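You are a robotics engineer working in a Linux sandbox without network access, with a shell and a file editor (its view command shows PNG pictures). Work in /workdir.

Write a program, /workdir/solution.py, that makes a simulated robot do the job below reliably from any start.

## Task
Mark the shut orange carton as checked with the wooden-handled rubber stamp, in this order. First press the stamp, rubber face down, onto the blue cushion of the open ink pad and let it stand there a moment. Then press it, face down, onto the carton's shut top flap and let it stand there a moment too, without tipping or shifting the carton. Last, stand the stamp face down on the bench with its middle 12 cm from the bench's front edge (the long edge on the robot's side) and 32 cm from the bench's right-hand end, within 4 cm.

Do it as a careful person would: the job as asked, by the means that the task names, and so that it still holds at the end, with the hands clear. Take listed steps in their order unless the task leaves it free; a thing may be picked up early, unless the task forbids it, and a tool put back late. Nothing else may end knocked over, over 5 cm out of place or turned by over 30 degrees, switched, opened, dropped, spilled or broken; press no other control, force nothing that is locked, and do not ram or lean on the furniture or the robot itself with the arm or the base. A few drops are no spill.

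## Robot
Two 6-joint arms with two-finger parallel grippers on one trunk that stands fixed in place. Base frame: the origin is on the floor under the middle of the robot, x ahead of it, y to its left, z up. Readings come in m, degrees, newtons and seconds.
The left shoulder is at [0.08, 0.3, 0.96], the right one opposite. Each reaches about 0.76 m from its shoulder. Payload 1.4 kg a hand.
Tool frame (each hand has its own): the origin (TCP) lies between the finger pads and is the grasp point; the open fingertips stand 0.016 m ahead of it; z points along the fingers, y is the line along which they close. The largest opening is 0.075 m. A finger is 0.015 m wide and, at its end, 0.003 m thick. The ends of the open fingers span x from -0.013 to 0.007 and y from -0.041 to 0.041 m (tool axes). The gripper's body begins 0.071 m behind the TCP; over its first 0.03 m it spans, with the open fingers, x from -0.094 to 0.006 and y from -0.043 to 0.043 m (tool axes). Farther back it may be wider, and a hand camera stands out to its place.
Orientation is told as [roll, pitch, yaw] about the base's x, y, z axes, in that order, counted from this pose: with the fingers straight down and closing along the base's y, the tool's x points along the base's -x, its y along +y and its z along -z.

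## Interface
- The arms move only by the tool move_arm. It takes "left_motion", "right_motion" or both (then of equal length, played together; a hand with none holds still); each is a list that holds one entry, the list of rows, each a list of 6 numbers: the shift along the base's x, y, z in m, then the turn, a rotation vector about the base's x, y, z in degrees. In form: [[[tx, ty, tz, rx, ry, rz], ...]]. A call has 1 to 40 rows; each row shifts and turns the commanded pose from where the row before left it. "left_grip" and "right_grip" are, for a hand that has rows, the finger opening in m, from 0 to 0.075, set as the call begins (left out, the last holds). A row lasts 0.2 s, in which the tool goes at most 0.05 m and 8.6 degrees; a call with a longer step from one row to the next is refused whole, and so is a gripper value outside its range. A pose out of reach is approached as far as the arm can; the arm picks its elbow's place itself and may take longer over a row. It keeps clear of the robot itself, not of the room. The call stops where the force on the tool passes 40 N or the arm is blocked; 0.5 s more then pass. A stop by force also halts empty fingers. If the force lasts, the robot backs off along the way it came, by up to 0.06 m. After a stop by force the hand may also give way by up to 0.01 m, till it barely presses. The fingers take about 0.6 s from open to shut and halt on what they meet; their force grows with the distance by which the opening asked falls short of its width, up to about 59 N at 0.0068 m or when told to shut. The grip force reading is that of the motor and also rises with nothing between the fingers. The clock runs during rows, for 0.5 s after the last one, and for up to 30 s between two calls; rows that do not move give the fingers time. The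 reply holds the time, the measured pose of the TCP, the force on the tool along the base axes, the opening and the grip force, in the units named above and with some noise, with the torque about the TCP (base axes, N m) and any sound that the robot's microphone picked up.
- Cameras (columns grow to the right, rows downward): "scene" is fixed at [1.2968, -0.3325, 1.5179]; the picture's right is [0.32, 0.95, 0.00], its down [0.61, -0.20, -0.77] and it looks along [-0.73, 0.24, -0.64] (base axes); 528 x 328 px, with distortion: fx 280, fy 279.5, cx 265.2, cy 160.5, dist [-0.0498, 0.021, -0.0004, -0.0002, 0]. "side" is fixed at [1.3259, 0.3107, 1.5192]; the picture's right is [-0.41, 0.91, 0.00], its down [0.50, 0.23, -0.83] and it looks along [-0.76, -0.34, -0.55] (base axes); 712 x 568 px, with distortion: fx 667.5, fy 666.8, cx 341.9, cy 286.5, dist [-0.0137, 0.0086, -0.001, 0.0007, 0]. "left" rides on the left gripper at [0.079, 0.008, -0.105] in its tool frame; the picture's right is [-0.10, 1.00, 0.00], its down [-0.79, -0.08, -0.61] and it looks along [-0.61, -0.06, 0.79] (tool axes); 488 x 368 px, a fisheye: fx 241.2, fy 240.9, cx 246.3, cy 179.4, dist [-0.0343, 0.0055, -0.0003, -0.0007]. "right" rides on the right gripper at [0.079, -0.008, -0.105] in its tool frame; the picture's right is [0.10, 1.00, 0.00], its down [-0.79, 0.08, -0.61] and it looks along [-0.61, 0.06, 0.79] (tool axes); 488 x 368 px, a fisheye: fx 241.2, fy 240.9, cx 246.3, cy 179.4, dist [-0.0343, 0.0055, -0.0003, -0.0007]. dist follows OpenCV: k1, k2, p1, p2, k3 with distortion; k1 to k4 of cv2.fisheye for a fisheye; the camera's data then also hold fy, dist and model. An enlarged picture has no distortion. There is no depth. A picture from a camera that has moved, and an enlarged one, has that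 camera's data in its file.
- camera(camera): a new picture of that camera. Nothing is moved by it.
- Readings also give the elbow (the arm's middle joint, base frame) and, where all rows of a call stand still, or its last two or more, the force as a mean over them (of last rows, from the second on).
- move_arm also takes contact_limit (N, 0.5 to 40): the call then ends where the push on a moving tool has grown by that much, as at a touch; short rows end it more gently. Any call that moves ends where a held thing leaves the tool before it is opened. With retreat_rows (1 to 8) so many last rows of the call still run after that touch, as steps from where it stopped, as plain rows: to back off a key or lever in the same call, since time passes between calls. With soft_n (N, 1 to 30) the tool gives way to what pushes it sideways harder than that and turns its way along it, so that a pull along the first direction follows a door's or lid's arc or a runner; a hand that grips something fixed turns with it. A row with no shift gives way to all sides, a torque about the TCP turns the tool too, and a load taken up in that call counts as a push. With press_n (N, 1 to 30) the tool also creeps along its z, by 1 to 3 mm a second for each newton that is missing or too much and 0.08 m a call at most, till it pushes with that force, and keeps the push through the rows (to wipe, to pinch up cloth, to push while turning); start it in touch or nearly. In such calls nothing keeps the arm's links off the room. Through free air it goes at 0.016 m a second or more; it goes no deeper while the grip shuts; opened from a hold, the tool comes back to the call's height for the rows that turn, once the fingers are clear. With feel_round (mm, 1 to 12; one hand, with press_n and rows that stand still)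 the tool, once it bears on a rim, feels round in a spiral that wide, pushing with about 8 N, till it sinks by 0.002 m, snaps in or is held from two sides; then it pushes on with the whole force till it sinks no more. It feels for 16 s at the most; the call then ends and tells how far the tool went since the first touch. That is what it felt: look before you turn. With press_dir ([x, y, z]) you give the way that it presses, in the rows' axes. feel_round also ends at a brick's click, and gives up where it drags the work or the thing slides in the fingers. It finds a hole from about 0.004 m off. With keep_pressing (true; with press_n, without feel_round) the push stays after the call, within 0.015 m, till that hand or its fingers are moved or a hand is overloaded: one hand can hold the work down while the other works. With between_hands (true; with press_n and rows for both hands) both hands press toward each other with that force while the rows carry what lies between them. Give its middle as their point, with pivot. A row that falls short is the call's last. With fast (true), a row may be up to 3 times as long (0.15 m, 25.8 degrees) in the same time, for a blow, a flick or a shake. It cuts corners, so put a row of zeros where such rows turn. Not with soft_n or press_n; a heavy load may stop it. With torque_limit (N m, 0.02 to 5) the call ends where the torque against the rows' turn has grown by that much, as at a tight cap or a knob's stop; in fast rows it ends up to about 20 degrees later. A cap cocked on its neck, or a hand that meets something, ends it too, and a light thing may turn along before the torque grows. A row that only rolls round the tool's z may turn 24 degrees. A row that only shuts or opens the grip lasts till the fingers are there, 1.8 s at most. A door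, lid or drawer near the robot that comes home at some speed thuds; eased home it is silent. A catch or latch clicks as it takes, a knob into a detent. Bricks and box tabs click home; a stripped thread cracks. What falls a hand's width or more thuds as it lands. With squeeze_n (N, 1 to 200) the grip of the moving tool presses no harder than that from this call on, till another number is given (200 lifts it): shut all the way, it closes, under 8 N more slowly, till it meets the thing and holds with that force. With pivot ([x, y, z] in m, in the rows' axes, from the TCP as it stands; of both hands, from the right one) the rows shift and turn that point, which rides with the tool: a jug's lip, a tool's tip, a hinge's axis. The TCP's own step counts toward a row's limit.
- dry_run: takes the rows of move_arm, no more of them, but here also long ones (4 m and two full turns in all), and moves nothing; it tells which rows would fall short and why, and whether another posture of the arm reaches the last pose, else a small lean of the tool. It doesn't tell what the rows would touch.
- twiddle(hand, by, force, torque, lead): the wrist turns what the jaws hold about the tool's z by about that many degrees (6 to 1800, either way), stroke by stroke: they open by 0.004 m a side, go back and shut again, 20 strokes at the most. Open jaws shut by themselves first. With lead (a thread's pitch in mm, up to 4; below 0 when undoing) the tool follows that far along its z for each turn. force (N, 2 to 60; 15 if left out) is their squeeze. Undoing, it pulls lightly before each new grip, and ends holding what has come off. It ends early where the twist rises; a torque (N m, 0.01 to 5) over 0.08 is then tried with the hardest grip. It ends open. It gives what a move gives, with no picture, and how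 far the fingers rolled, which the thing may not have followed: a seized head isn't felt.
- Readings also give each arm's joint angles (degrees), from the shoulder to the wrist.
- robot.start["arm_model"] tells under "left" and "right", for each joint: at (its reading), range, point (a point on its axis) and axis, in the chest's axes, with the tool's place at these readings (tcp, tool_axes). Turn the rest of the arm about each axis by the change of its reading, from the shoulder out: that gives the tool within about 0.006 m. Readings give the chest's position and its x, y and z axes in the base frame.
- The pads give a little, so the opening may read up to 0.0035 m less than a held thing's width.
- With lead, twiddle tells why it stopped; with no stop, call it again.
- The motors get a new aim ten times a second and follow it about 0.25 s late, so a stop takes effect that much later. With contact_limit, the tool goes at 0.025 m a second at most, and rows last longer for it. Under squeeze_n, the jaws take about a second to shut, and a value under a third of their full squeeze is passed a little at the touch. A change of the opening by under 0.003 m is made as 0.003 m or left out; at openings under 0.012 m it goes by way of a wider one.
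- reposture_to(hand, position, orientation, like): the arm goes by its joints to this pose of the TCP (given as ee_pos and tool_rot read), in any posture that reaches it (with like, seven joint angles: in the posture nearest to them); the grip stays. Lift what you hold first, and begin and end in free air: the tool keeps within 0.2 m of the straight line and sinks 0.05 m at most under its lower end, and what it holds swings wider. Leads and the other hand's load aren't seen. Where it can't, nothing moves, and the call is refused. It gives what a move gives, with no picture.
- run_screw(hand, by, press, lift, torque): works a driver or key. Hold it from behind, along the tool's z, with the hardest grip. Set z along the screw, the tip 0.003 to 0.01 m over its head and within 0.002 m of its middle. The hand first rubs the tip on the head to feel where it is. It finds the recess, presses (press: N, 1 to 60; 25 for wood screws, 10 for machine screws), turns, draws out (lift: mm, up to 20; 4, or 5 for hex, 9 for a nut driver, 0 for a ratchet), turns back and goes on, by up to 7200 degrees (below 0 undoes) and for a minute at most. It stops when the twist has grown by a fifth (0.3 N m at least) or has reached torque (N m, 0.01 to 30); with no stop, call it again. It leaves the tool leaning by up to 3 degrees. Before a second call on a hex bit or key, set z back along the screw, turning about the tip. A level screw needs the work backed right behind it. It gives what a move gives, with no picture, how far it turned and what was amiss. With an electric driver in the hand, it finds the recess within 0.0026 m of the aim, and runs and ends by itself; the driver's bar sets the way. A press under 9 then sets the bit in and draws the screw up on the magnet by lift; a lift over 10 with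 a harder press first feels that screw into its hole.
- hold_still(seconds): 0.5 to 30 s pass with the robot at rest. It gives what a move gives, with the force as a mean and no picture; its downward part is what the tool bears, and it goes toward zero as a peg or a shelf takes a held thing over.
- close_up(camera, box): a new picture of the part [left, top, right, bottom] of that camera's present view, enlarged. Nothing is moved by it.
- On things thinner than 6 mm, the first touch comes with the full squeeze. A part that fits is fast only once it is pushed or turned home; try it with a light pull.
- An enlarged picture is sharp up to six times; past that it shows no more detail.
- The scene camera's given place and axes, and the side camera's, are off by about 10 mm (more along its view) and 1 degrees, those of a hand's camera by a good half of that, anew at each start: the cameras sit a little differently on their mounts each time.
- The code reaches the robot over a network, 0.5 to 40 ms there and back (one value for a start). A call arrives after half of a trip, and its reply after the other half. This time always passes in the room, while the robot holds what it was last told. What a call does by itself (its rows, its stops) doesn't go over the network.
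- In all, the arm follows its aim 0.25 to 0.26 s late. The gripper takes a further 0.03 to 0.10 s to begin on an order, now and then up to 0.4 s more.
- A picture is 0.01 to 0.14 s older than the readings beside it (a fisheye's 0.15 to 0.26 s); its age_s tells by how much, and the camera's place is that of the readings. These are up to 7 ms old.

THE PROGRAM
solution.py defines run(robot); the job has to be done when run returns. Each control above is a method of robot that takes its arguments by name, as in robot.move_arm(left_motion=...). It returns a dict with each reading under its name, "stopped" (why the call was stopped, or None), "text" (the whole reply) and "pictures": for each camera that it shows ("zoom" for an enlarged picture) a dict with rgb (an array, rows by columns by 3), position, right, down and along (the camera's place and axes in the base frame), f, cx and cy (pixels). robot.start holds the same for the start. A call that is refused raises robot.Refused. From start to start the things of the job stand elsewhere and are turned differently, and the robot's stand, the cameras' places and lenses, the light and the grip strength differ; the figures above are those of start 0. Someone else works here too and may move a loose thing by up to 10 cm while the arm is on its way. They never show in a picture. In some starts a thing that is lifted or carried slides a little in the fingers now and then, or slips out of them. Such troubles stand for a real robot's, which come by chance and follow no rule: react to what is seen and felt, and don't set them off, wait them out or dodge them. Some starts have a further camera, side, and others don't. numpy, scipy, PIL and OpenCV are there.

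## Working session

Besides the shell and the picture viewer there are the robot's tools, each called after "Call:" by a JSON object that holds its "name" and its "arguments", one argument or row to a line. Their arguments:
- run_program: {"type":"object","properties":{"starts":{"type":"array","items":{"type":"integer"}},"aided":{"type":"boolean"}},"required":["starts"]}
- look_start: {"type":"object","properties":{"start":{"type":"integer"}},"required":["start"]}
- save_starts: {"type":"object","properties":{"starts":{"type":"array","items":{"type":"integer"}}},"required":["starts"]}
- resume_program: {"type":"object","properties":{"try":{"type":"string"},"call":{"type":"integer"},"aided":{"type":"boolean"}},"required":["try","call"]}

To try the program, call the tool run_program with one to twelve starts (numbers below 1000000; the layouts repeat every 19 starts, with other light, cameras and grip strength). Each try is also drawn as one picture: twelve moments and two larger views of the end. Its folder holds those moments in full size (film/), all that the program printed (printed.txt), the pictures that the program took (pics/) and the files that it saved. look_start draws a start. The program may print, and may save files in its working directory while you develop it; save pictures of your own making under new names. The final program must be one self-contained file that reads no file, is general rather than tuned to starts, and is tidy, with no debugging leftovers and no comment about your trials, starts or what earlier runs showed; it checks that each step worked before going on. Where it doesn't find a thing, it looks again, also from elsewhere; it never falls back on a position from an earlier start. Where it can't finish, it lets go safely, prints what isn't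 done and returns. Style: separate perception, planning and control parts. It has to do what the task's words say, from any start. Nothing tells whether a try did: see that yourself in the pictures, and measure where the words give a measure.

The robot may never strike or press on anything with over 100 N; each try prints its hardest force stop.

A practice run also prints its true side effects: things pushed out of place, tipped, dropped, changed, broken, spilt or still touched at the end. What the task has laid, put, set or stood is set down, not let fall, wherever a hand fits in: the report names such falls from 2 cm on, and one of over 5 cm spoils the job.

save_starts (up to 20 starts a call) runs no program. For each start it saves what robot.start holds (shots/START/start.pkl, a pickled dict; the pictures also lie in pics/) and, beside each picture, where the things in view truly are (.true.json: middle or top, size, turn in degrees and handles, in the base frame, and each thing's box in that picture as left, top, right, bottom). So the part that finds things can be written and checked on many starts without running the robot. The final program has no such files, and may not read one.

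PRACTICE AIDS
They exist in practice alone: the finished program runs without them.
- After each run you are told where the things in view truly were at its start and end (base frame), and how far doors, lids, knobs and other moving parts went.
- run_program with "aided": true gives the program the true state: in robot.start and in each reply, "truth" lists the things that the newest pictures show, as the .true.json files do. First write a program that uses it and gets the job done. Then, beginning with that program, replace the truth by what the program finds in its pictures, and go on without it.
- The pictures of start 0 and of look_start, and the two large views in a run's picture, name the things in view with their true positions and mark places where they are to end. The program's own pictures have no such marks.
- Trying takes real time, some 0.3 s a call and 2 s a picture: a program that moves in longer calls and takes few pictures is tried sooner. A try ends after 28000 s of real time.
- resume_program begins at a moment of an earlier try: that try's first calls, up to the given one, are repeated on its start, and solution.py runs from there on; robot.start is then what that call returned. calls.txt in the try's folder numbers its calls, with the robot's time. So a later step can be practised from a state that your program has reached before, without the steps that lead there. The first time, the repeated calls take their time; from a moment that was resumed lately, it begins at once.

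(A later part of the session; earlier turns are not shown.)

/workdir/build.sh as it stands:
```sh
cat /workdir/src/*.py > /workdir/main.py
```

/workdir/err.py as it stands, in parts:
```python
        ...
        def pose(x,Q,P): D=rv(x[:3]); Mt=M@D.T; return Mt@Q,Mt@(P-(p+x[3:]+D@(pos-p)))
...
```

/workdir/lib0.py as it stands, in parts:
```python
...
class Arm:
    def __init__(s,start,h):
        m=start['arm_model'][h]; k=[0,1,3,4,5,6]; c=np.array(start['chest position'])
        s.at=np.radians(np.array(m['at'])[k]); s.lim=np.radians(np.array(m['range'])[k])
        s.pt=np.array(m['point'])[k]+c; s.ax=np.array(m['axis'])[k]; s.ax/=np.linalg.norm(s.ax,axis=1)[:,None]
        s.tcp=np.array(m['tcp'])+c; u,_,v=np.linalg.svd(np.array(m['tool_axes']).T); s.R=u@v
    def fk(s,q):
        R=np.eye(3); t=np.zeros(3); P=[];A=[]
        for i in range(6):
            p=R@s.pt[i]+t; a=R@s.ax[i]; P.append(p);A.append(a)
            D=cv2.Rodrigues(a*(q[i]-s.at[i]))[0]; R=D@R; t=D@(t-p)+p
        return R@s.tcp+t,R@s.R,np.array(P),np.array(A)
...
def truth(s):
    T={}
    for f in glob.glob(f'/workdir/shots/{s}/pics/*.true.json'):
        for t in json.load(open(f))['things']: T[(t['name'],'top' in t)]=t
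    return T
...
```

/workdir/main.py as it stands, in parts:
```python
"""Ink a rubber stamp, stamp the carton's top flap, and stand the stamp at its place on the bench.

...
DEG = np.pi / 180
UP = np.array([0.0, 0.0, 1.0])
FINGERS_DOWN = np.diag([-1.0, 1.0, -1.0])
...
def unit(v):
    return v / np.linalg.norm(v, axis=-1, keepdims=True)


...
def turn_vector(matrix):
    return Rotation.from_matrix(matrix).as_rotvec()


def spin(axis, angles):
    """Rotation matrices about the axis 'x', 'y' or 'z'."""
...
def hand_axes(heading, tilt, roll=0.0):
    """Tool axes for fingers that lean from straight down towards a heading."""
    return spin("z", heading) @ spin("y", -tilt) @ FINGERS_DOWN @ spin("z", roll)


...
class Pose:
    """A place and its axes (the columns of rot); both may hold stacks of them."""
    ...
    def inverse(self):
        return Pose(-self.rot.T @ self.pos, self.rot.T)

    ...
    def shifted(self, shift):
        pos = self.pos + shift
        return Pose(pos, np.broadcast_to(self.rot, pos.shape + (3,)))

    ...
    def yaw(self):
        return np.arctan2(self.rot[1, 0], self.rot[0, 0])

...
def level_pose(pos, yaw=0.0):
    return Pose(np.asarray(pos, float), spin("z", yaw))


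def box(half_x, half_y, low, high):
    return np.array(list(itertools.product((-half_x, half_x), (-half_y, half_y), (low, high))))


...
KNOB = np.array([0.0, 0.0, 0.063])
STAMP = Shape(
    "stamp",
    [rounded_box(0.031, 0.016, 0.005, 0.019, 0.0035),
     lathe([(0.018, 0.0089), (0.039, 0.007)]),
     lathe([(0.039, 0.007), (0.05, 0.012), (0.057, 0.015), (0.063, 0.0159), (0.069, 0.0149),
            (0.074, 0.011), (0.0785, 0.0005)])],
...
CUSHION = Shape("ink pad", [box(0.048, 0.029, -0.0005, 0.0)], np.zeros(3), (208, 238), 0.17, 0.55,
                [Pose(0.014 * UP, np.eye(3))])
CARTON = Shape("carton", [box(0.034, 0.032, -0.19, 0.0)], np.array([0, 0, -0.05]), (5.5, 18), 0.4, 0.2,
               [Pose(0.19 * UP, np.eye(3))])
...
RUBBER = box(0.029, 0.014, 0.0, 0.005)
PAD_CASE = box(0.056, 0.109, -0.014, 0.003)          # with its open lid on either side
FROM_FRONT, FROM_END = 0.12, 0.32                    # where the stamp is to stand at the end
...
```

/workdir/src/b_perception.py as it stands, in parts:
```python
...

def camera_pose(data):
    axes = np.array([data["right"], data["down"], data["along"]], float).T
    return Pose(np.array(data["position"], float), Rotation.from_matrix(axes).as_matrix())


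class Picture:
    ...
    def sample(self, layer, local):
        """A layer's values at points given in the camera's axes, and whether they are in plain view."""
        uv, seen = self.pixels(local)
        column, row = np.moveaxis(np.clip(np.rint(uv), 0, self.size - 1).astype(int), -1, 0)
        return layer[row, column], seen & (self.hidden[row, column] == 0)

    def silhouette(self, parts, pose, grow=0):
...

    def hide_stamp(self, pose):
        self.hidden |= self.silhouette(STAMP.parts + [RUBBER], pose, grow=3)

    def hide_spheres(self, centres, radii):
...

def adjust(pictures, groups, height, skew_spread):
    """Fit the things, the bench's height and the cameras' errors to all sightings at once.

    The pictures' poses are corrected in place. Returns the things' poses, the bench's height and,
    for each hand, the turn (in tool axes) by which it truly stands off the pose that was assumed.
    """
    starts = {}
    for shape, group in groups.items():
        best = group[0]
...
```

View /workdir/v/a.png

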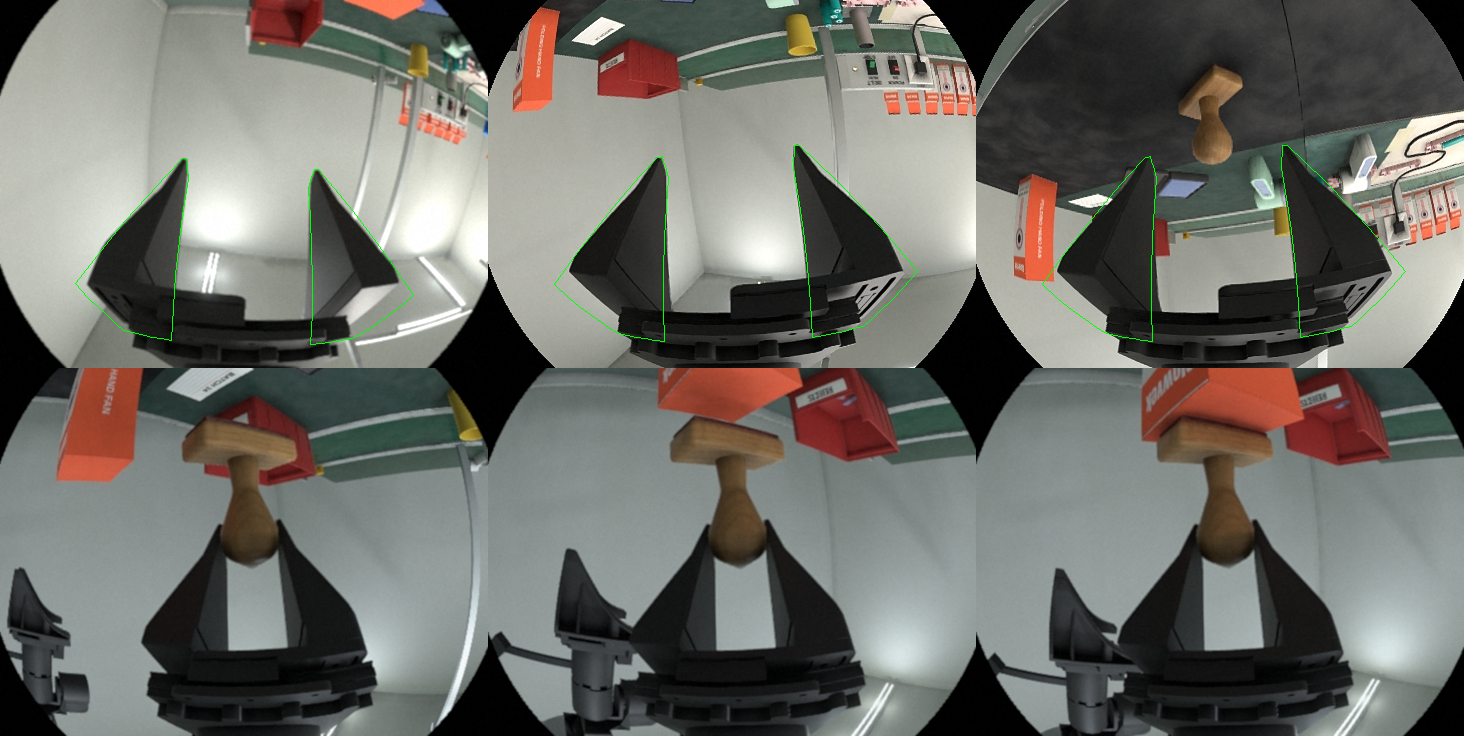

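```bash
cd /workdir && python - <<'E'
s=open('src/b_perception.py').read()
s=s.replace('''    def hide_stamp(self, pose):
        self.hidden |= self.silhouette(STAMP.parts + [RUBBER], pose, grow=3)
''','''    def hide(self, parts, pose):
        self.hidden |= self.silhouette(parts, pose, grow=3)
''')
s=s.replace('''def camera_pose(data):''','''def gripper_parts(opening):
    """The convex parts of the gripper that its own camera sees, in tool axes."""
    sections = ((0.016, (-0.01, 0.005), 0.003), (-0.03, (-0.025, 0.007), 0.012), (-0.071, (-0.05, 0.007), 0.028))
    finger = np.array([[x, opening / 2 + y, z] for z, xs, thickness in sections for x in xs for y in (0, thickness)])
    return [finger, finger * [1, -1, 1], box(0.05, 0.05, -0.12, -0.066) - [0.044, 0, 0]]


def camera_pose(data):''')
open('src/b_perception.py','w').write(s)
E
cat > src/c_planning.py <<'E'
# ======================================================================================
# Planning
# ======================================================================================

JOINTS = [0, 1, 3, 4, 5, 6]                          # of the seven readings; the third never moves
GRIP_POINT = np.array([-0.004, 0.0, 0.004])          # where the knob's middle is held, in tool axes
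WIDE_OPEN, KNOB_WIDTH = 0.075, 0.031
TRUNK = box(0.14, 0.42, 0.0, 0.92)
YAWS = np.arange(0, 360, 5) * DEG
HALF = len(YAWS) // 2                                # the stamp is the same after half a turn
RELAY_COST = 8.0


class Linkage:
    """One arm's kinematics. Its tool poses are the true ones: as read, turned by the hand's skew."""
    WRIST = 0.074
    TCP = np.array([0.044, 0.0, 0.166])              # from the wrist's centre

    def __init__(self, start, hand):
        model = start["arm_model"][hand]
        points = np.array(model["point"])[JOINTS] + start["chest position"]
        upper, fore = np.diff(points[1:4], axis=0)
        self.hand = hand
        self.base = np.r_[points[0, :2], points[1, 2]]
        self.shoulder = np.linalg.norm(points[1] - self.base)
        self.upper, self.fore = np.linalg.norm(upper), np.linalg.norm(fore)
        self.straight = model["at"][JOINTS[2]] * DEG - np.arccos(unit(upper) @ unit(fore))
        self.low, self.high = np.array(model["range"])[JOINTS].T * DEG
        self.low[2] = self.straight + 5 * DEG
        self.skew = np.eye(3)
        self.mount = self.read(start).inverse() @ camera_pose(start["pictures"][hand])

    def read(self, readings):
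        rot = Rotation.from_euler("xyz", readings[f"{self.hand}_tool_rot"], degrees=True).as_matrix()
        return Pose(np.array(readings[f"{self.hand}_ee_pos"], float), rot @ FINGERS_DOWN @ self.skew)

    def chain(self, joints):
        """The elbow, the forearm's end, the wrist's centre with its axes, and the tool."""
        q = np.moveaxis(np.asarray(joints), -1, 0)
        swing = spin("z", -q[0])
        upper, fore, wrist = (swing @ spin("y", pitch)
                              for pitch in (q[1], q[1] + q[2] - self.straight, q[1] + q[2] + q[3] - np.pi))
        elbow = self.base + self.shoulder * swing[..., 0] + self.upper * upper[..., 2]
        end = elbow + self.fore * fore[..., 2]
        centre = end - self.WRIST * wrist[..., 2]
        rot = wrist @ spin("x", q[4] - np.pi / 2) @ FINGERS_DOWN @ spin("z", -q[5])
        return elbow, end, Pose(centre, wrist), Pose(centre + rot @ self.TCP, rot @ self.skew)

    def tool(self, joints):
        return self.chain(joints)[-1]

    def solve(self, tool):
        """The joint angles for tool poses; out of reach, they lie beyond the joints' ranges."""
        rot = tool.rot @ self.skew.T
        centre = tool.pos - rot @ self.TCP - self.base
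        swing = np.arctan2(centre[..., 1], centre[..., 0])
        rot = spin("z", -swing) @ rot
        side = np.arcsin(np.clip(rot[..., 1, 2], -1, 1))
        tilt = np.arctan2(rot[..., 0, 2], -rot[..., 2, 2])
        rest = np.swapaxes(spin("y", -tilt) @ spin("x", side) @ FINGERS_DOWN, -1, -2) @ rot
        out = np.hypot(centre[..., 0], centre[..., 1]) - self.shoulder - self.WRIST * np.sin(tilt)
        up = centre[..., 2] + self.WRIST * np.cos(tilt)
        cosine = (out ** 2 + up ** 2 - self.upper ** 2 - self.fore ** 2) / (2 * self.upper * self.fore)
        bend = np.arccos(np.clip(cosine, -1, 1))
        lift = np.arctan2(out, up) - np.arctan2(self.fore * np.sin(bend), self.upper + self.fore * np.cos(bend))
        elbow = bend + self.straight
        return np.stack([-swing, lift, elbow, np.pi - tilt - lift - elbow, side + np.pi / 2,
                         -np.arctan2(rest[..., 1, 0], rest[..., 1, 1])], -1)

    def nearest(self, tool):
        """Joint angles well within range that come close to the tool poses."""
        return np.clip(self.solve(tool), self.low + 8 * DEG, self.high - 8 * DEG)

    def rise_rates(self, joints, point):
        """How fast a point of the tool rises as each joint turns."""
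        return (self.tool(joints + 1e-4 * np.eye(6)).place(point)[:, 2] - self.tool(joints).place(point)[2]) / 1e-4

    def spheres(self, joints, opening, stamp=None):
        """Centres and radii of balls that cover the hand, the forearm and a held stamp (in tool axes)."""
        camera = np.array([0.083, 0.008 if self.hand == "left" else -0.008, -0.111])
        balls = [(*camera, 0.02), (0.03, 0, -0.135, 0.02), (-0.044, 0, -0.125, 0.035)]
        for side in (-1, 1):
            y = side * opening / 2
            balls += [(-0.003, y + side * 0.002, 0.007, 0.01), (-0.01, y + side * 0.008, -0.02, 0.017),
                      (-0.03, y + side * 0.008, -0.052, 0.033), (-0.044, side * 0.025, -0.085, 0.045)]
        if stamp is not None:
            balls += [(*stamp.place([x, 0, 0.018]), 0.018) for x in (-0.018, 0.018)]
        balls = np.array(balls)
        elbow, end, wrist, tool = self.chain(joints)
        links = np.stack([wrist.pos, wrist.place([0.05, 0, 0]), end, 0.7 * end + 0.3 * elbow,
                          0.4 * end + 0.6 * elbow, elbow], -2)
        return np.concatenate([tool.place(balls[:, :3]), links], -2), np.r_[balls[:, 3], 0.04, 0.04, [0.05] * 4]


def box_distance(corners, pose, points):
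    low, high = corners.min(0), corners.max(0)
    beyond = np.abs(pose.local(points) - (low + high) / 2) - (high - low) / 2
    return np.linalg.norm(np.maximum(beyond, 0), axis=-1) + np.minimum(beyond.max(-1), 0)


@dataclass
class Scene:
    """What is known of the bench. A stamp that is in a hand is not among the things."""
    things: dict
    height: float
    corner: Pose = None
    clutter: Clutter = None

    def on_bench(self, from_front, from_end):
        return np.r_[self.corner.place([from_front, from_end, 0])[:2], self.height]

    def crowding(self, centres, radii, berth, mind_stamp=True):
        """0 where the balls keep a berth all round, 1 for each thing they touch, and more if they cut in."""
        gaps = [(centres[..., 2] - self.height, 1), (box_distance(TRUNK, level_pose(np.zeros(3)), centres), 1)]
        for shape, corners, care in ((CARTON, CARTON.parts[0], 1.5), (CUSHION, PAD_CASE, 0.7),
                                     (STAMP, np.vstack(STAMP.parts), 1)):
            if shape in self.things and (mind_stamp or shape is not STAMP):
                gaps.append((box_distance(corners, self.things[shape], centres), care))
        total = sum(np.maximum(0, 1 - (gap - radii).min(-1) / (care * berth)) ** 2 for gap, care in gaps)
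        if self.clutter:
            total = total + 0.3 * np.clip(1 - (self.clutter.distance(centres) - radii).min(-1) / berth, 0, 1.6) ** 2
        return total

    def free_spots(self):
        """Bare places near the robot where the stamp can wait for another grasp."""
        spots = np.array([self.on_bench(x, y) for x in (0.07, 0.14, 0.21) for y in np.arange(0.08, 0.6, 0.08)])
        free = np.linalg.norm(spots - self.on_bench(FROM_FRONT, FROM_END), axis=1) > 0.075
        free &= self.clutter.distance(spots + 0.01 * UP) > 0.055
        free &= box_distance(PAD_CASE, self.things[CUSHION], spots) > 0.045
        free &= box_distance(CARTON.parts[0], self.things[CARTON], spots) > 0.07
        return [level_pose(spot) for spot in spots[free]]


@dataclass(eq=False)
class Station:
    """Somewhere the stamp is stood: on a thing, or on the bench."""
    task: str
    thing: Shape
    force: float         # newtons with which it is pressed down
    leeway: float        # how far off the middle it may stand
    regrasp_cost: float

    def place(self, scene):
        return scene.things[self.thing] if self.thing else level_pose(scene.on_bench(FROM_FRONT, FROM_END))

    def yaw_costs(self, scene):
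        off = np.abs((YAWS[:HALF] - self.place(scene).yaw + np.pi / 2) % np.pi - np.pi / 2)
        if self.thing is CUSHION:
            return np.where(off < 16 * DEG, (off / (10 * DEG)) ** 2, np.inf)
        return 0.3 * np.sin(2 * off) ** 2 * (self.thing is CARTON)


INK = Station("ink the stamp on the pad", CUSHION, 8.0, 0.01, 3.0)
MARK = Station("stamp the carton", CARTON, 6.0, 0.015, np.inf)
PUT_AWAY = Station("stand the stamp at its place on the bench", None, 0.0, 0.025, 0.0)
RELAY = Station("set the stamp down to take it anew", None, 0.0, 0.03, 0.0)


def stand_off(tool, share=1.0):
    """Where the open hand is clear of the knob, before and after a grasp."""
    return tool.shifted(share * (0.025 * UP - 0.045 * tool.rot[..., 2]))


def strain(scene, linkage, tools, opening, stamp=None, mind_stamp=False):
    """The cost of holding the tool at these poses: infinite out of reach or against something."""
    joints = linkage.solve(tools)
    margins = np.minimum(joints - linkage.low, linkage.high - joints)
    cost = np.full(joints.shape[:-1], np.inf)
    within = margins.min(-1) > 3 * DEG
    if within.any():
        joints, margins = joints[within], margins[within]
        crowding = scene.crowding(*linkage.spheres(joints, opening, stamp), 0.025, mind_stamp)
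        awkward = 0.25 * ((joints[:, 4] - np.pi / 2) ** 2 + joints[:, 5] ** 2)
        near_limit = 4 * (np.maximum(0, 1 - margins / (25 * DEG)) ** 2).sum(-1)
        cost[within] = np.where(crowding < 1.5, 8 * crowding + awkward + near_limit, np.inf)
    return cost


def grasp_costs(scene, linkage, tools):
    """The cost of having the knob between the fingers at these poses, with the ways in and out."""
    slant = 0.5 * (1 + tools.rot[..., 2, 2]) + 3 * tools.rot[..., 2, 1] ** 2
    return (slant + 0.6 * strain(scene, linkage, tools, WIDE_OPEN)
            + 0.2 * strain(scene, linkage, tools.shifted(0.025 * UP), KNOB_WIDTH)
            + 0.2 * strain(scene, linkage, stand_off(tools), WIDE_OPEN))


def tools_at(knob, axes):
    return Pose(knob - axes @ GRIP_POINT, axes)


GRASPS = tools_at(KNOB, np.array([hand_axes(0, tilt * DEG, roll * DEG) for tilt in (*range(-60, 50, 10), *range(50, 76, 5))
                                  for roll in ((0, -25, 25) if tilt > 40 else (0,))]))


@dataclass
class Option:
    """One place to stand the stamp next, with its costs."""
    station: Station
    place: Pose
    reach: np.ndarray    # by grasp and hand's heading
    rest: np.ndarray     # of all that follows, by grasp, stamp's turn in the hand, and stamp's yaw


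class Itinerary:
    """The cheapest ways through the stations that are left, for each grasp and each turn of the stamp in it.

    The grasps are those of GRASPS for either hand, and then the special ones: (linkage, tool poses in the
    stamp's axes). A grasp can be changed where the stamp stands on the pad or on a free spot of the bench.
    """

    def __init__(self, scene, stations, linkages, special=()):
        self.scene = scene
        self.groups = [(linkage, GRASPS) for linkage in linkages] + list(special)
        self.grasps = [(linkage, tools[i]) for linkage, tools in self.groups for i in range(len(tools.pos))]
        self.usual = len(linkages) * len(GRASPS.pos)
        spots = [(spot, self.reach(spot)) for spot in scene.free_spots()]
        self.holding = np.zeros((len(self.grasps), HALF))
        for station in reversed(stations):
            reach = self.reach(station.place(scene))
            rest = np.minimum(self.holding[:, :, None], station.regrasp_cost + self.afresh(reach))
            self.options = [Option(station, station.place(scene), reach, rest + station.yaw_costs(scene))]
            self.holding = self.cheapest(self.options)
            self.options += [Option(RELAY, spot, reach, np.broadcast_to(RELAY_COST + self.afresh(reach), rest.shape))
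                             for spot, reach in spots]
            self.holding = self.cheapest(self.options)

    def reach(self, place):
        stamps = level_pose(place.pos, YAWS)
        return np.vstack([grasp_costs(self.scene, linkage, stamps @ tools[:, None]) for linkage, tools in self.groups])

    @staticmethod
    def by_turn_and_yaw(reach):
        folded = np.minimum(reach[:, :HALF], reach[:, HALF:])
        return folded[:, np.add.outer(np.arange(HALF), np.arange(HALF)) % HALF]

    def afresh(self, reach):
        """The cost to finish with a new grasp of the stamp standing there, by its yaw."""
        return (self.by_turn_and_yaw(reach) + self.holding[:, :, None])[:self.usual].min((0, 1))

    def cheapest(self, options):
        return np.min([(self.by_turn_and_yaw(option.reach) + option.rest).min(2) for option in options], 0)


def lying_grasps(scene, linkage, stamp):
    """Tool poses that pinch the knob of a stamp that lies on the bench, across its handle."""
    along = np.arctan2(stamp.rot[1, 2], stamp.rot[0, 2])
    axes = np.array([hand_axes(along + turned * DEG, tilt * DEG)
                     for turned in (-15, 0, 15, 165, 180, 195) for tilt in range(-70, 61, 10)])
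    tools = tools_at(stamp.place(KNOB) - 0.004 * axes[..., 2], axes)
    return tools[np.isfinite(grasp_costs(scene, linkage, tools))]


def choose_grasp(scene, stations, linkages, present=None):
    """The arm and tool pose with which to take the stamp, or None; present is a pair that is already there."""
    stamp = scene.things[STAMP]
    if stamp.lean < 45 * DEG:
        special = [(present[0], present[1][None])] if present else []
    else:
        special = [(linkage, lying_grasps(scene, linkage, stamp)) for linkage in linkages]
    plan = Itinerary(scene, stations, linkages, [(linkage, stamp.inverse() @ tools) for linkage, tools in special])
    choices = [(linkage, tools[i], cost) for linkage, tools in special
               for i, cost in enumerate(grasp_costs(scene, linkage, tools) * (present is None))]
    choices = [(linkage, tool, cost + rest) for (linkage, tool, cost), rest in zip(choices, plan.holding[plan.usual:, 0])]
    if stamp.lean < 45 * DEG:
        turns = (np.arange(len(YAWS)) - round(stamp.yaw / YAWS[1])) % HALF
        costs = (plan.reach(stamp) + plan.holding[:, turns])[:plan.usual] + INK.regrasp_cost * bool(present)
        grasp, heading = np.unravel_index(costs.argmin(), costs.shape)
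        linkage, tool = plan.grasps[grasp]
        choices.append((linkage, level_pose(stamp.pos, YAWS[heading]) @ tool, costs.min()))
    return min((choice for choice in choices if np.isfinite(choice[2])), key=lambda choice: choice[2], default=None)


def choose_placing(scene, stations, linkages, holder, in_hand, only_relay=False):
    """The station at which to stand the held stamp next and the stamp's pose there, or None."""
    plan = Itinerary(scene, stations, linkages, [(holder, in_hand.inverse()[None])])
    choices = []
    for option in plan.options:
        costs = option.reach[-1] + np.tile(option.rest[-1, 0], 2)
        if np.isfinite(costs.min()):
            choices.append((option.station, level_pose(option.place.pos, YAWS[costs.argmin()]), costs.min()))
    return min(choices, key=lambda choice: choice[2], default=None)


def choose_viewpoint(scene, linkage, lens, near, points, opening, stamp=None):
    """Joint angles a little above and behind a tool pose from which the hand's camera sees the points well."""
    ahead = unit(near.rot @ [-0.61, 0, 0.79] * [1, 1, 0] + 1e-6)
    left = np.cross(UP, ahead)
    poses = [near.turned(dip * DEG * left, near.pos).shifted(up * UP - back * ahead + aside * left)
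             for dip in (-10, 0, 10, 20) for up in (0.05, 0.08, 0.11) for back in (0, 0.04, 0.08, 0.12)
             for aside in (-0.04, 0, 0.04)]
    tools = Pose(np.array([pose.pos for pose in poses]), np.array([pose.rot for pose in poses]))
    cameras = tools @ linkage.mount
    hidden = lens.blank()
    hidden.pose = linkage.mount
    hidden.hide(gripper_parts(opening), level_pose(np.zeros(3)))
    if stamp is not None:
        hidden.hide(STAMP.parts + [RUBBER], stamp)
    local = (points - cameras.pos[:, None]) @ cameras.rot
    seen = np.mean([hidden.sample(hidden.hidden, local + [0, slack, 0])[1].mean(1) for slack in (-0.008, 0.008)], 0)
    steepness = np.minimum(unit(cameras.pos - points.mean(0))[:, 2], 0.6)
    away = np.linalg.norm(tools.pos - near.pos, axis=1) + 0.2 * np.linalg.norm(turn_vector(tools.rot @ near.rot.T), axis=1)
    costs = 0.3 * strain(scene, linkage, tools, opening, stamp, True) - 6 * seen - 3 * steepness + 10 * away
    return linkage.solve(tools[costs.argmin()]) if np.isfinite(costs.min()) else linkage.nearest(stand_off(near))


def choose_route(scene, linkage, start, goal, opening, stamp=None):
    """Joint angles to pass through, raised and drawn back as far as it takes to keep clear of things."""
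    def detours(joints):
        tool = linkage.tool(joints)
        inward = unit((linkage.base - tool.pos) * [1, 1, 0])
        shifts = np.array([up * UP + back * inward for up in (0.02, 0.06, 0.12, 0.19, 0.26) for back in (0, 0.07, 0.14)])
        return np.vstack([joints, linkage.nearest(tool.shifted(shifts))])

    def cost(one, other):
        centres, radii = linkage.spheres(np.linspace(one, other, 16, axis=-2), opening, stamp)
        steps = np.linalg.norm(np.diff(centres, axis=-3), axis=-1).max(-1)
        crowding = scene.crowding(centres, radii, 0.035) ** 2
        return (steps * (1 + 100 * (crowding[..., 1:] + crowding[..., :-1]))).sum(-1)

    first, last = detours(start), detours(goal)
    costs = cost(start, first)[:, None] + cost(*np.broadcast_arrays(first[:, None], last[None])) + cost(last, goal)
    i, j = np.unravel_index(costs.argmin(), costs.shape)
    return [first[i], last[j], goal]

E
./build.sh 2>/dev/null || sh build.sh; cat > tplan.py <<'E'
import main as m, pickle, numpy as np, time, sys
from lib0 import truth, Arm, read_pose
np.set_printoptions(precision=0,suppress=True,linewidth=160)
class NoClutter:
    def distance(s,p): return np.ones(p.shape[:-1])
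def scene_of(s):
    T=truth(s); st=T['rubber stamp',False]; pad=T['ink pad',True]; c=T['fan carton',False]; b=T['packing bench',True]['top']
    return m.Scene({m.STAMP:m.level_pose([*st['centre'][:2],.76],st['yaw']*m.DEG),m.CUSHION:m.level_pose(pad['top'],pad['yaw']*m.DEG),m.CARTON:m.level_pose([*c['centre'][:2],.95],c['yaw']*m.DEG)},.76,m.level_pose([b[0]-.35,b[1]-.32,.76]),NoClutter())
def desc(L,t):
    z=t.rot[:,2]; return f"{L.hand} tilt {np.degrees(np.arccos(-z[2])):.0f} yroll {np.degrees(np.arcsin(t.rot[2,1])):.0f} q {L.solve(t)/m.DEG}"
if __name__=='__main__':
  for s in range(19):
    start=pickle.load(open(f'shots/{s}/start.pkl','rb')); Ls=[m.Linkage(start,h) for h in m.HANDS]
    if s==0:
        A=Arm(start,'left'); q=np.radians([20,30,80,20,60,30]); p,R,_,_=A.fk(q); t=Ls[0].tool(q); print(1000*(p-t.pos),np.abs(R-t.rot).max()*1000,Ls[0].solve(t)/m.DEG)
    try: sc=scene_of(s)
    except KeyError as e: print(s,'no truth',e); continue
    todo=[m.INK,m.MARK,m.PUT_AWAY]; present=None; t0=time.time(); print(s,100*sc.things[m.STAMP].pos[:2],100*sc.things[m.CUSHION].pos[:2])
    while todo:
        L,t,c=m.choose_grasp(sc,todo,Ls,present)
        if present is None or np.abs(t.rot-present[1].rot).max()>1e-6: print('   pick',desc(L,t),round(c,1))
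        ih=t.inverse()@sc.things.pop(m.STAMP); stn,pose,c=m.choose_placing(sc,todo,Ls,L,ih); t=pose@ih.inverse()
        print('       ',stn.task[:9],100*pose.pos[:2],L.solve(t)/m.DEG,round(c,1)); sc.things[m.STAMP]=pose; present=(L,t)
        if stn is todo[0]: todo.pop(0)
    print('   time',round(time.time()-t0,1))
E
python tplan.py
```

```text
[ 0. -0. -0.] 0.18865736935058663 [20. 30. 80. 20. 60. 30.]
0 [40. 20.] [61.  3.]
   pick right tilt 50 yroll 0 q [-47.  66.  48.  38. 133.  52.] 1.3
        ink the s [61.  3.] [-36.  61.  56.  18.  65. -23.] 0.8
        stamp the [ 45. -11.] [-34.   5. 103.  28.  63. -25.] 0.5
        stand the [38.  5.] [-49.  27. 123. -20.  86.  -4.] 0.2
   time 4.3
1 [54. 22.] [65.  2.]
   pick left tilt 55 yroll 0 q [  0.  33. 117. -17.  58. -25.] 1.1
        ink the s [65.  2.] [ 28.  57.  68.   1. 103.   9.] 0.7
        stamp the [ 50. -16.] [46. 46. 47. 31. 89. -1.] 0.5
        stand the [43.  0.] [ 40.  28. 128. -30.  92.   2.] 0.2
   time 3.6
2 [45. 19.] [67.  4.]
   pick right tilt 55 yroll 0 q [-56.  54.  76.  -3.  69. -16.] 1.0
        ink the s [67.  4.] [-28.  71.  41.  13.  97.   5.] 0.7
        stamp the [ 50. -21.] [-15.   1. 111.  14.  78.  -8.] 0.5
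        stand the [43. -5.] [-33.  23. 135. -34.  92.   1.] 0.2
   time 3.9
3 [59. 19.] [51.  1.]
   pick left tilt 50 yroll 0 q [ 21.  46.  85.  15. 130.  44.] 1.2
        ink the s [51.  1.] [ 25.  41.  92.   7.  57. -34.] 0.8
        stamp the [ 45. -11.] [ 43.  32.  68.  31.  76. -12.] 0.4
        stand the [38.  5.] [ 39.  16. 141. -27.  92.   2.] 0.2
   time 3.7
4 [33. 18.] [70. -5.]
   pick right tilt 55 yroll 0 q [-65.  40. 105. -18.  74. -12.] 1.4
        ink the s [70. -5.] [-21.  67.  48.   9.  93.   2.] 1.2
        stamp the [ 45. -16.] [-22.  -7. 119.  13.  83.  -5.] 0.4
        stand the [38.  0.] [-43.  22. 137. -35.  91.   1.] 0.2
   time 4.3
5 [54.  6.] [72. -4.]
   pick right tilt 60 yroll 0 q [-35.  47.  96. -23.  99.   5.] 4.4
        ink the s [72. -4.] [-24.  73.  40.   8.  78.  -7.] 4.2
        stamp the [ 50. -16.] [-15.   1. 115.   4.  99.   5.] 0.5
        stand the [43.  0.] [-39.  29. 132. -41.  91.   1.] 0.3
   time 4.2
6 [56. 19.] [76. 11.]
   pick left tilt 65 yroll 23 q [ 13.  35. 128. -48.  84. -28.] 3.3
        ink the s [76. 11.] [ 17.  75.  42.  -2.  93. -24.] 2.4
        stamp the [ 55. -11.] [ 38.  38.  70.   8.  75. -32.] 1.6
        stand the [48.  5.] [ 36.  33. 131. -49. 101. -20.] 0.8
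   time 3.4
7 [48. 22.] [62.  1.]
   pick right tilt 55 yroll 0 q [-45.  69.  46.  15. 118.  22.] 1.2
        ink the s [62.  1.] [-36.  65.  51.  19.  54. -30.] 0.9
        stamp the [ 50. -16.] [-22.   4. 108.  14.  77.  -9.] 0.5
        stand the [43.  0.] [-38.  28. 128. -30.  92.   1.] 0.2
   time 3.2
8 [42.  2.] [58. 12.]
   pick right tilt 50 yroll 0 q [-38.  29. 120. -18. 103.  11.] 0.8
        ink the s [58. 12.] [-42.  66.  47.  18.  77. -11.] 0.6
        stamp the [ 45. -21.] [-10.  -7. 115.  22.  97.   6.] 0.4
        stand the [38. -5.] [-37.  16. 141. -27.  92.   2.] 0.2
   time 3.5
9 [47. 22.] [64.  3.]
   pick right tilt 50 yroll 0 q [-57.  68.  45.  21.  66. -22.] 1.1
        ink the s [64.  3.] [-29.  66.  47.  17.  96.   5.] 0.9
        stamp the [ 55. -16.] [-22.  20.  84.  29.  68. -20.] 0.5
        stand the [48.  0.] [-35.  34. 112. -16.  91.   1.] 0.2
   time 2.9
10 [49. 19.] [55. -2.]
   pick left tilt 50 yroll 0 q [ 25.  28. 118.   0. 129.  43.] 1.2
        ink the s [55. -2.] [ 29.  46.  86.   2.  69. -18.] 0.7
        stamp the [ 45. -16.] [47. 42. 52. 37. 80. -9.] 0.5
        stand the [38.  0.] [ 44.  22. 133. -24.  92.   2.] 0.2
   time 4.0
11 [52. -1.] [71. -6.]
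   pick right tilt 55 yroll 0 q [-44.  55.  69.  34.  38. -63.] 1.5
        ink the s [71. -6.] [-21.  69.  44.  11.  86.  -3.] 0.8
        stamp the [ 55. -21.] [ -4.  14.  96.  18. 112.  16.] 0.5
        stand the [48. -5.] [-31.  30. 124. -29.  90.   0.] 0.2
   time 4.0
12 [52. 20.] [64. -4.]
   pick right tilt 55 yroll 0 q [-53.  71.  43.  16.  64. -20.] 1.7
        ink the s [64. -4.] [-33.  67.  47.  26.  49. -37.] 1.4
        stamp the [ 55. -16.] [-24.  19.  88.  25.  59. -25.] 0.6
        stand the [48.  0.] [-36.  34. 117. -26.  89.  -0.] 0.2
   time 3.8
13 [52. 20.] [67.  7.]
   pick left tilt 55 yroll 0 q [  2.  29. 122. -17.  56. -28.] 1.2
        ink the s [67.  7.] [21. 57. 68. -0. 89. -1.] 0.8
        stamp the [ 50. -16.] [47. 47. 47. 31. 94.  3.] 0.5
        stand the [43.  0.] [ 40.  28. 128. -30.  92.   2.] 0.2
   time 4.3
14 [46.  8.] [66.  1.]
   pick left tilt 55 yroll 0 q [ 19.  30. 121. -15.  54. -31.] 1.2
        ink the s [66.  1.] [ 30.  65.  52.  10. 108.  14.] 0.8
        stamp the [ 50. -16.] [46. 46. 47. 31. 89. -1.] 0.5
        stand the [43.  0.] [ 40.  28. 128. -30.  92.   2.] 0.2
   time 4.1
15 [50. 26.] [54.  2.]
   pick left tilt 55 yroll 0 q [  8.  22. 138. -34.  96.   4.] 1.0
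        ink the s [54.  2.] [ 31.  38. 104. -17.  93.   2.] 0.8
        stamp the [ 50. -16.] [46. 46. 47. 31. 89. -1.] 0.5
        stand the [43.  0.] [ 40.  28. 128. -30.  92.   2.] 0.2
   time 3.3
16 [51. 18.] [52.  9.]
   pick right tilt 50 yroll 0 q [-51.  68.  46.  21.  67. -21.] 1.0
        ink the s [52.  9.] [-36.  49.  79.   5. 110.  17.] 0.8
        stamp the [ 45. -16.] [-13.  -1. 109.  26. 112.  20.] 0.5
        stand the [38.  0.] [-44.  22. 133. -24.  89.  -1.] 0.2
   time 3.4
17 [61. 19.] [59.  4.]
   pick left tilt 50 yroll 0 q [  7.  43.  94.  -5.  73. -15.] 0.8
        ink the s [59.  4.] [ 29.  46.  85.  -0. 103.  12.] 0.6
        stamp the [ 45. -16.] [50. 41. 53. 36. 93.  3.] 0.4
        stand the [38.  0.] [ 44.  22. 133. -24.  92.   2.] 0.2
   time 3.8
18 [60. 18.] [63. -3.]
   pick left tilt 50 yroll 0 q [  6.  43.  93.   1.  61. -28.] 0.9
        ink the s [63. -3.] [30. 61. 58. 11. 90. -0.] 0.6
        stamp the [ 45. -16.] [52. 42. 52. 37. 99.  8.] 0.4
        stand the [38.  0.] [ 43.  22. 133. -24.  88.  -2.] 0.2
   time 3.7
```

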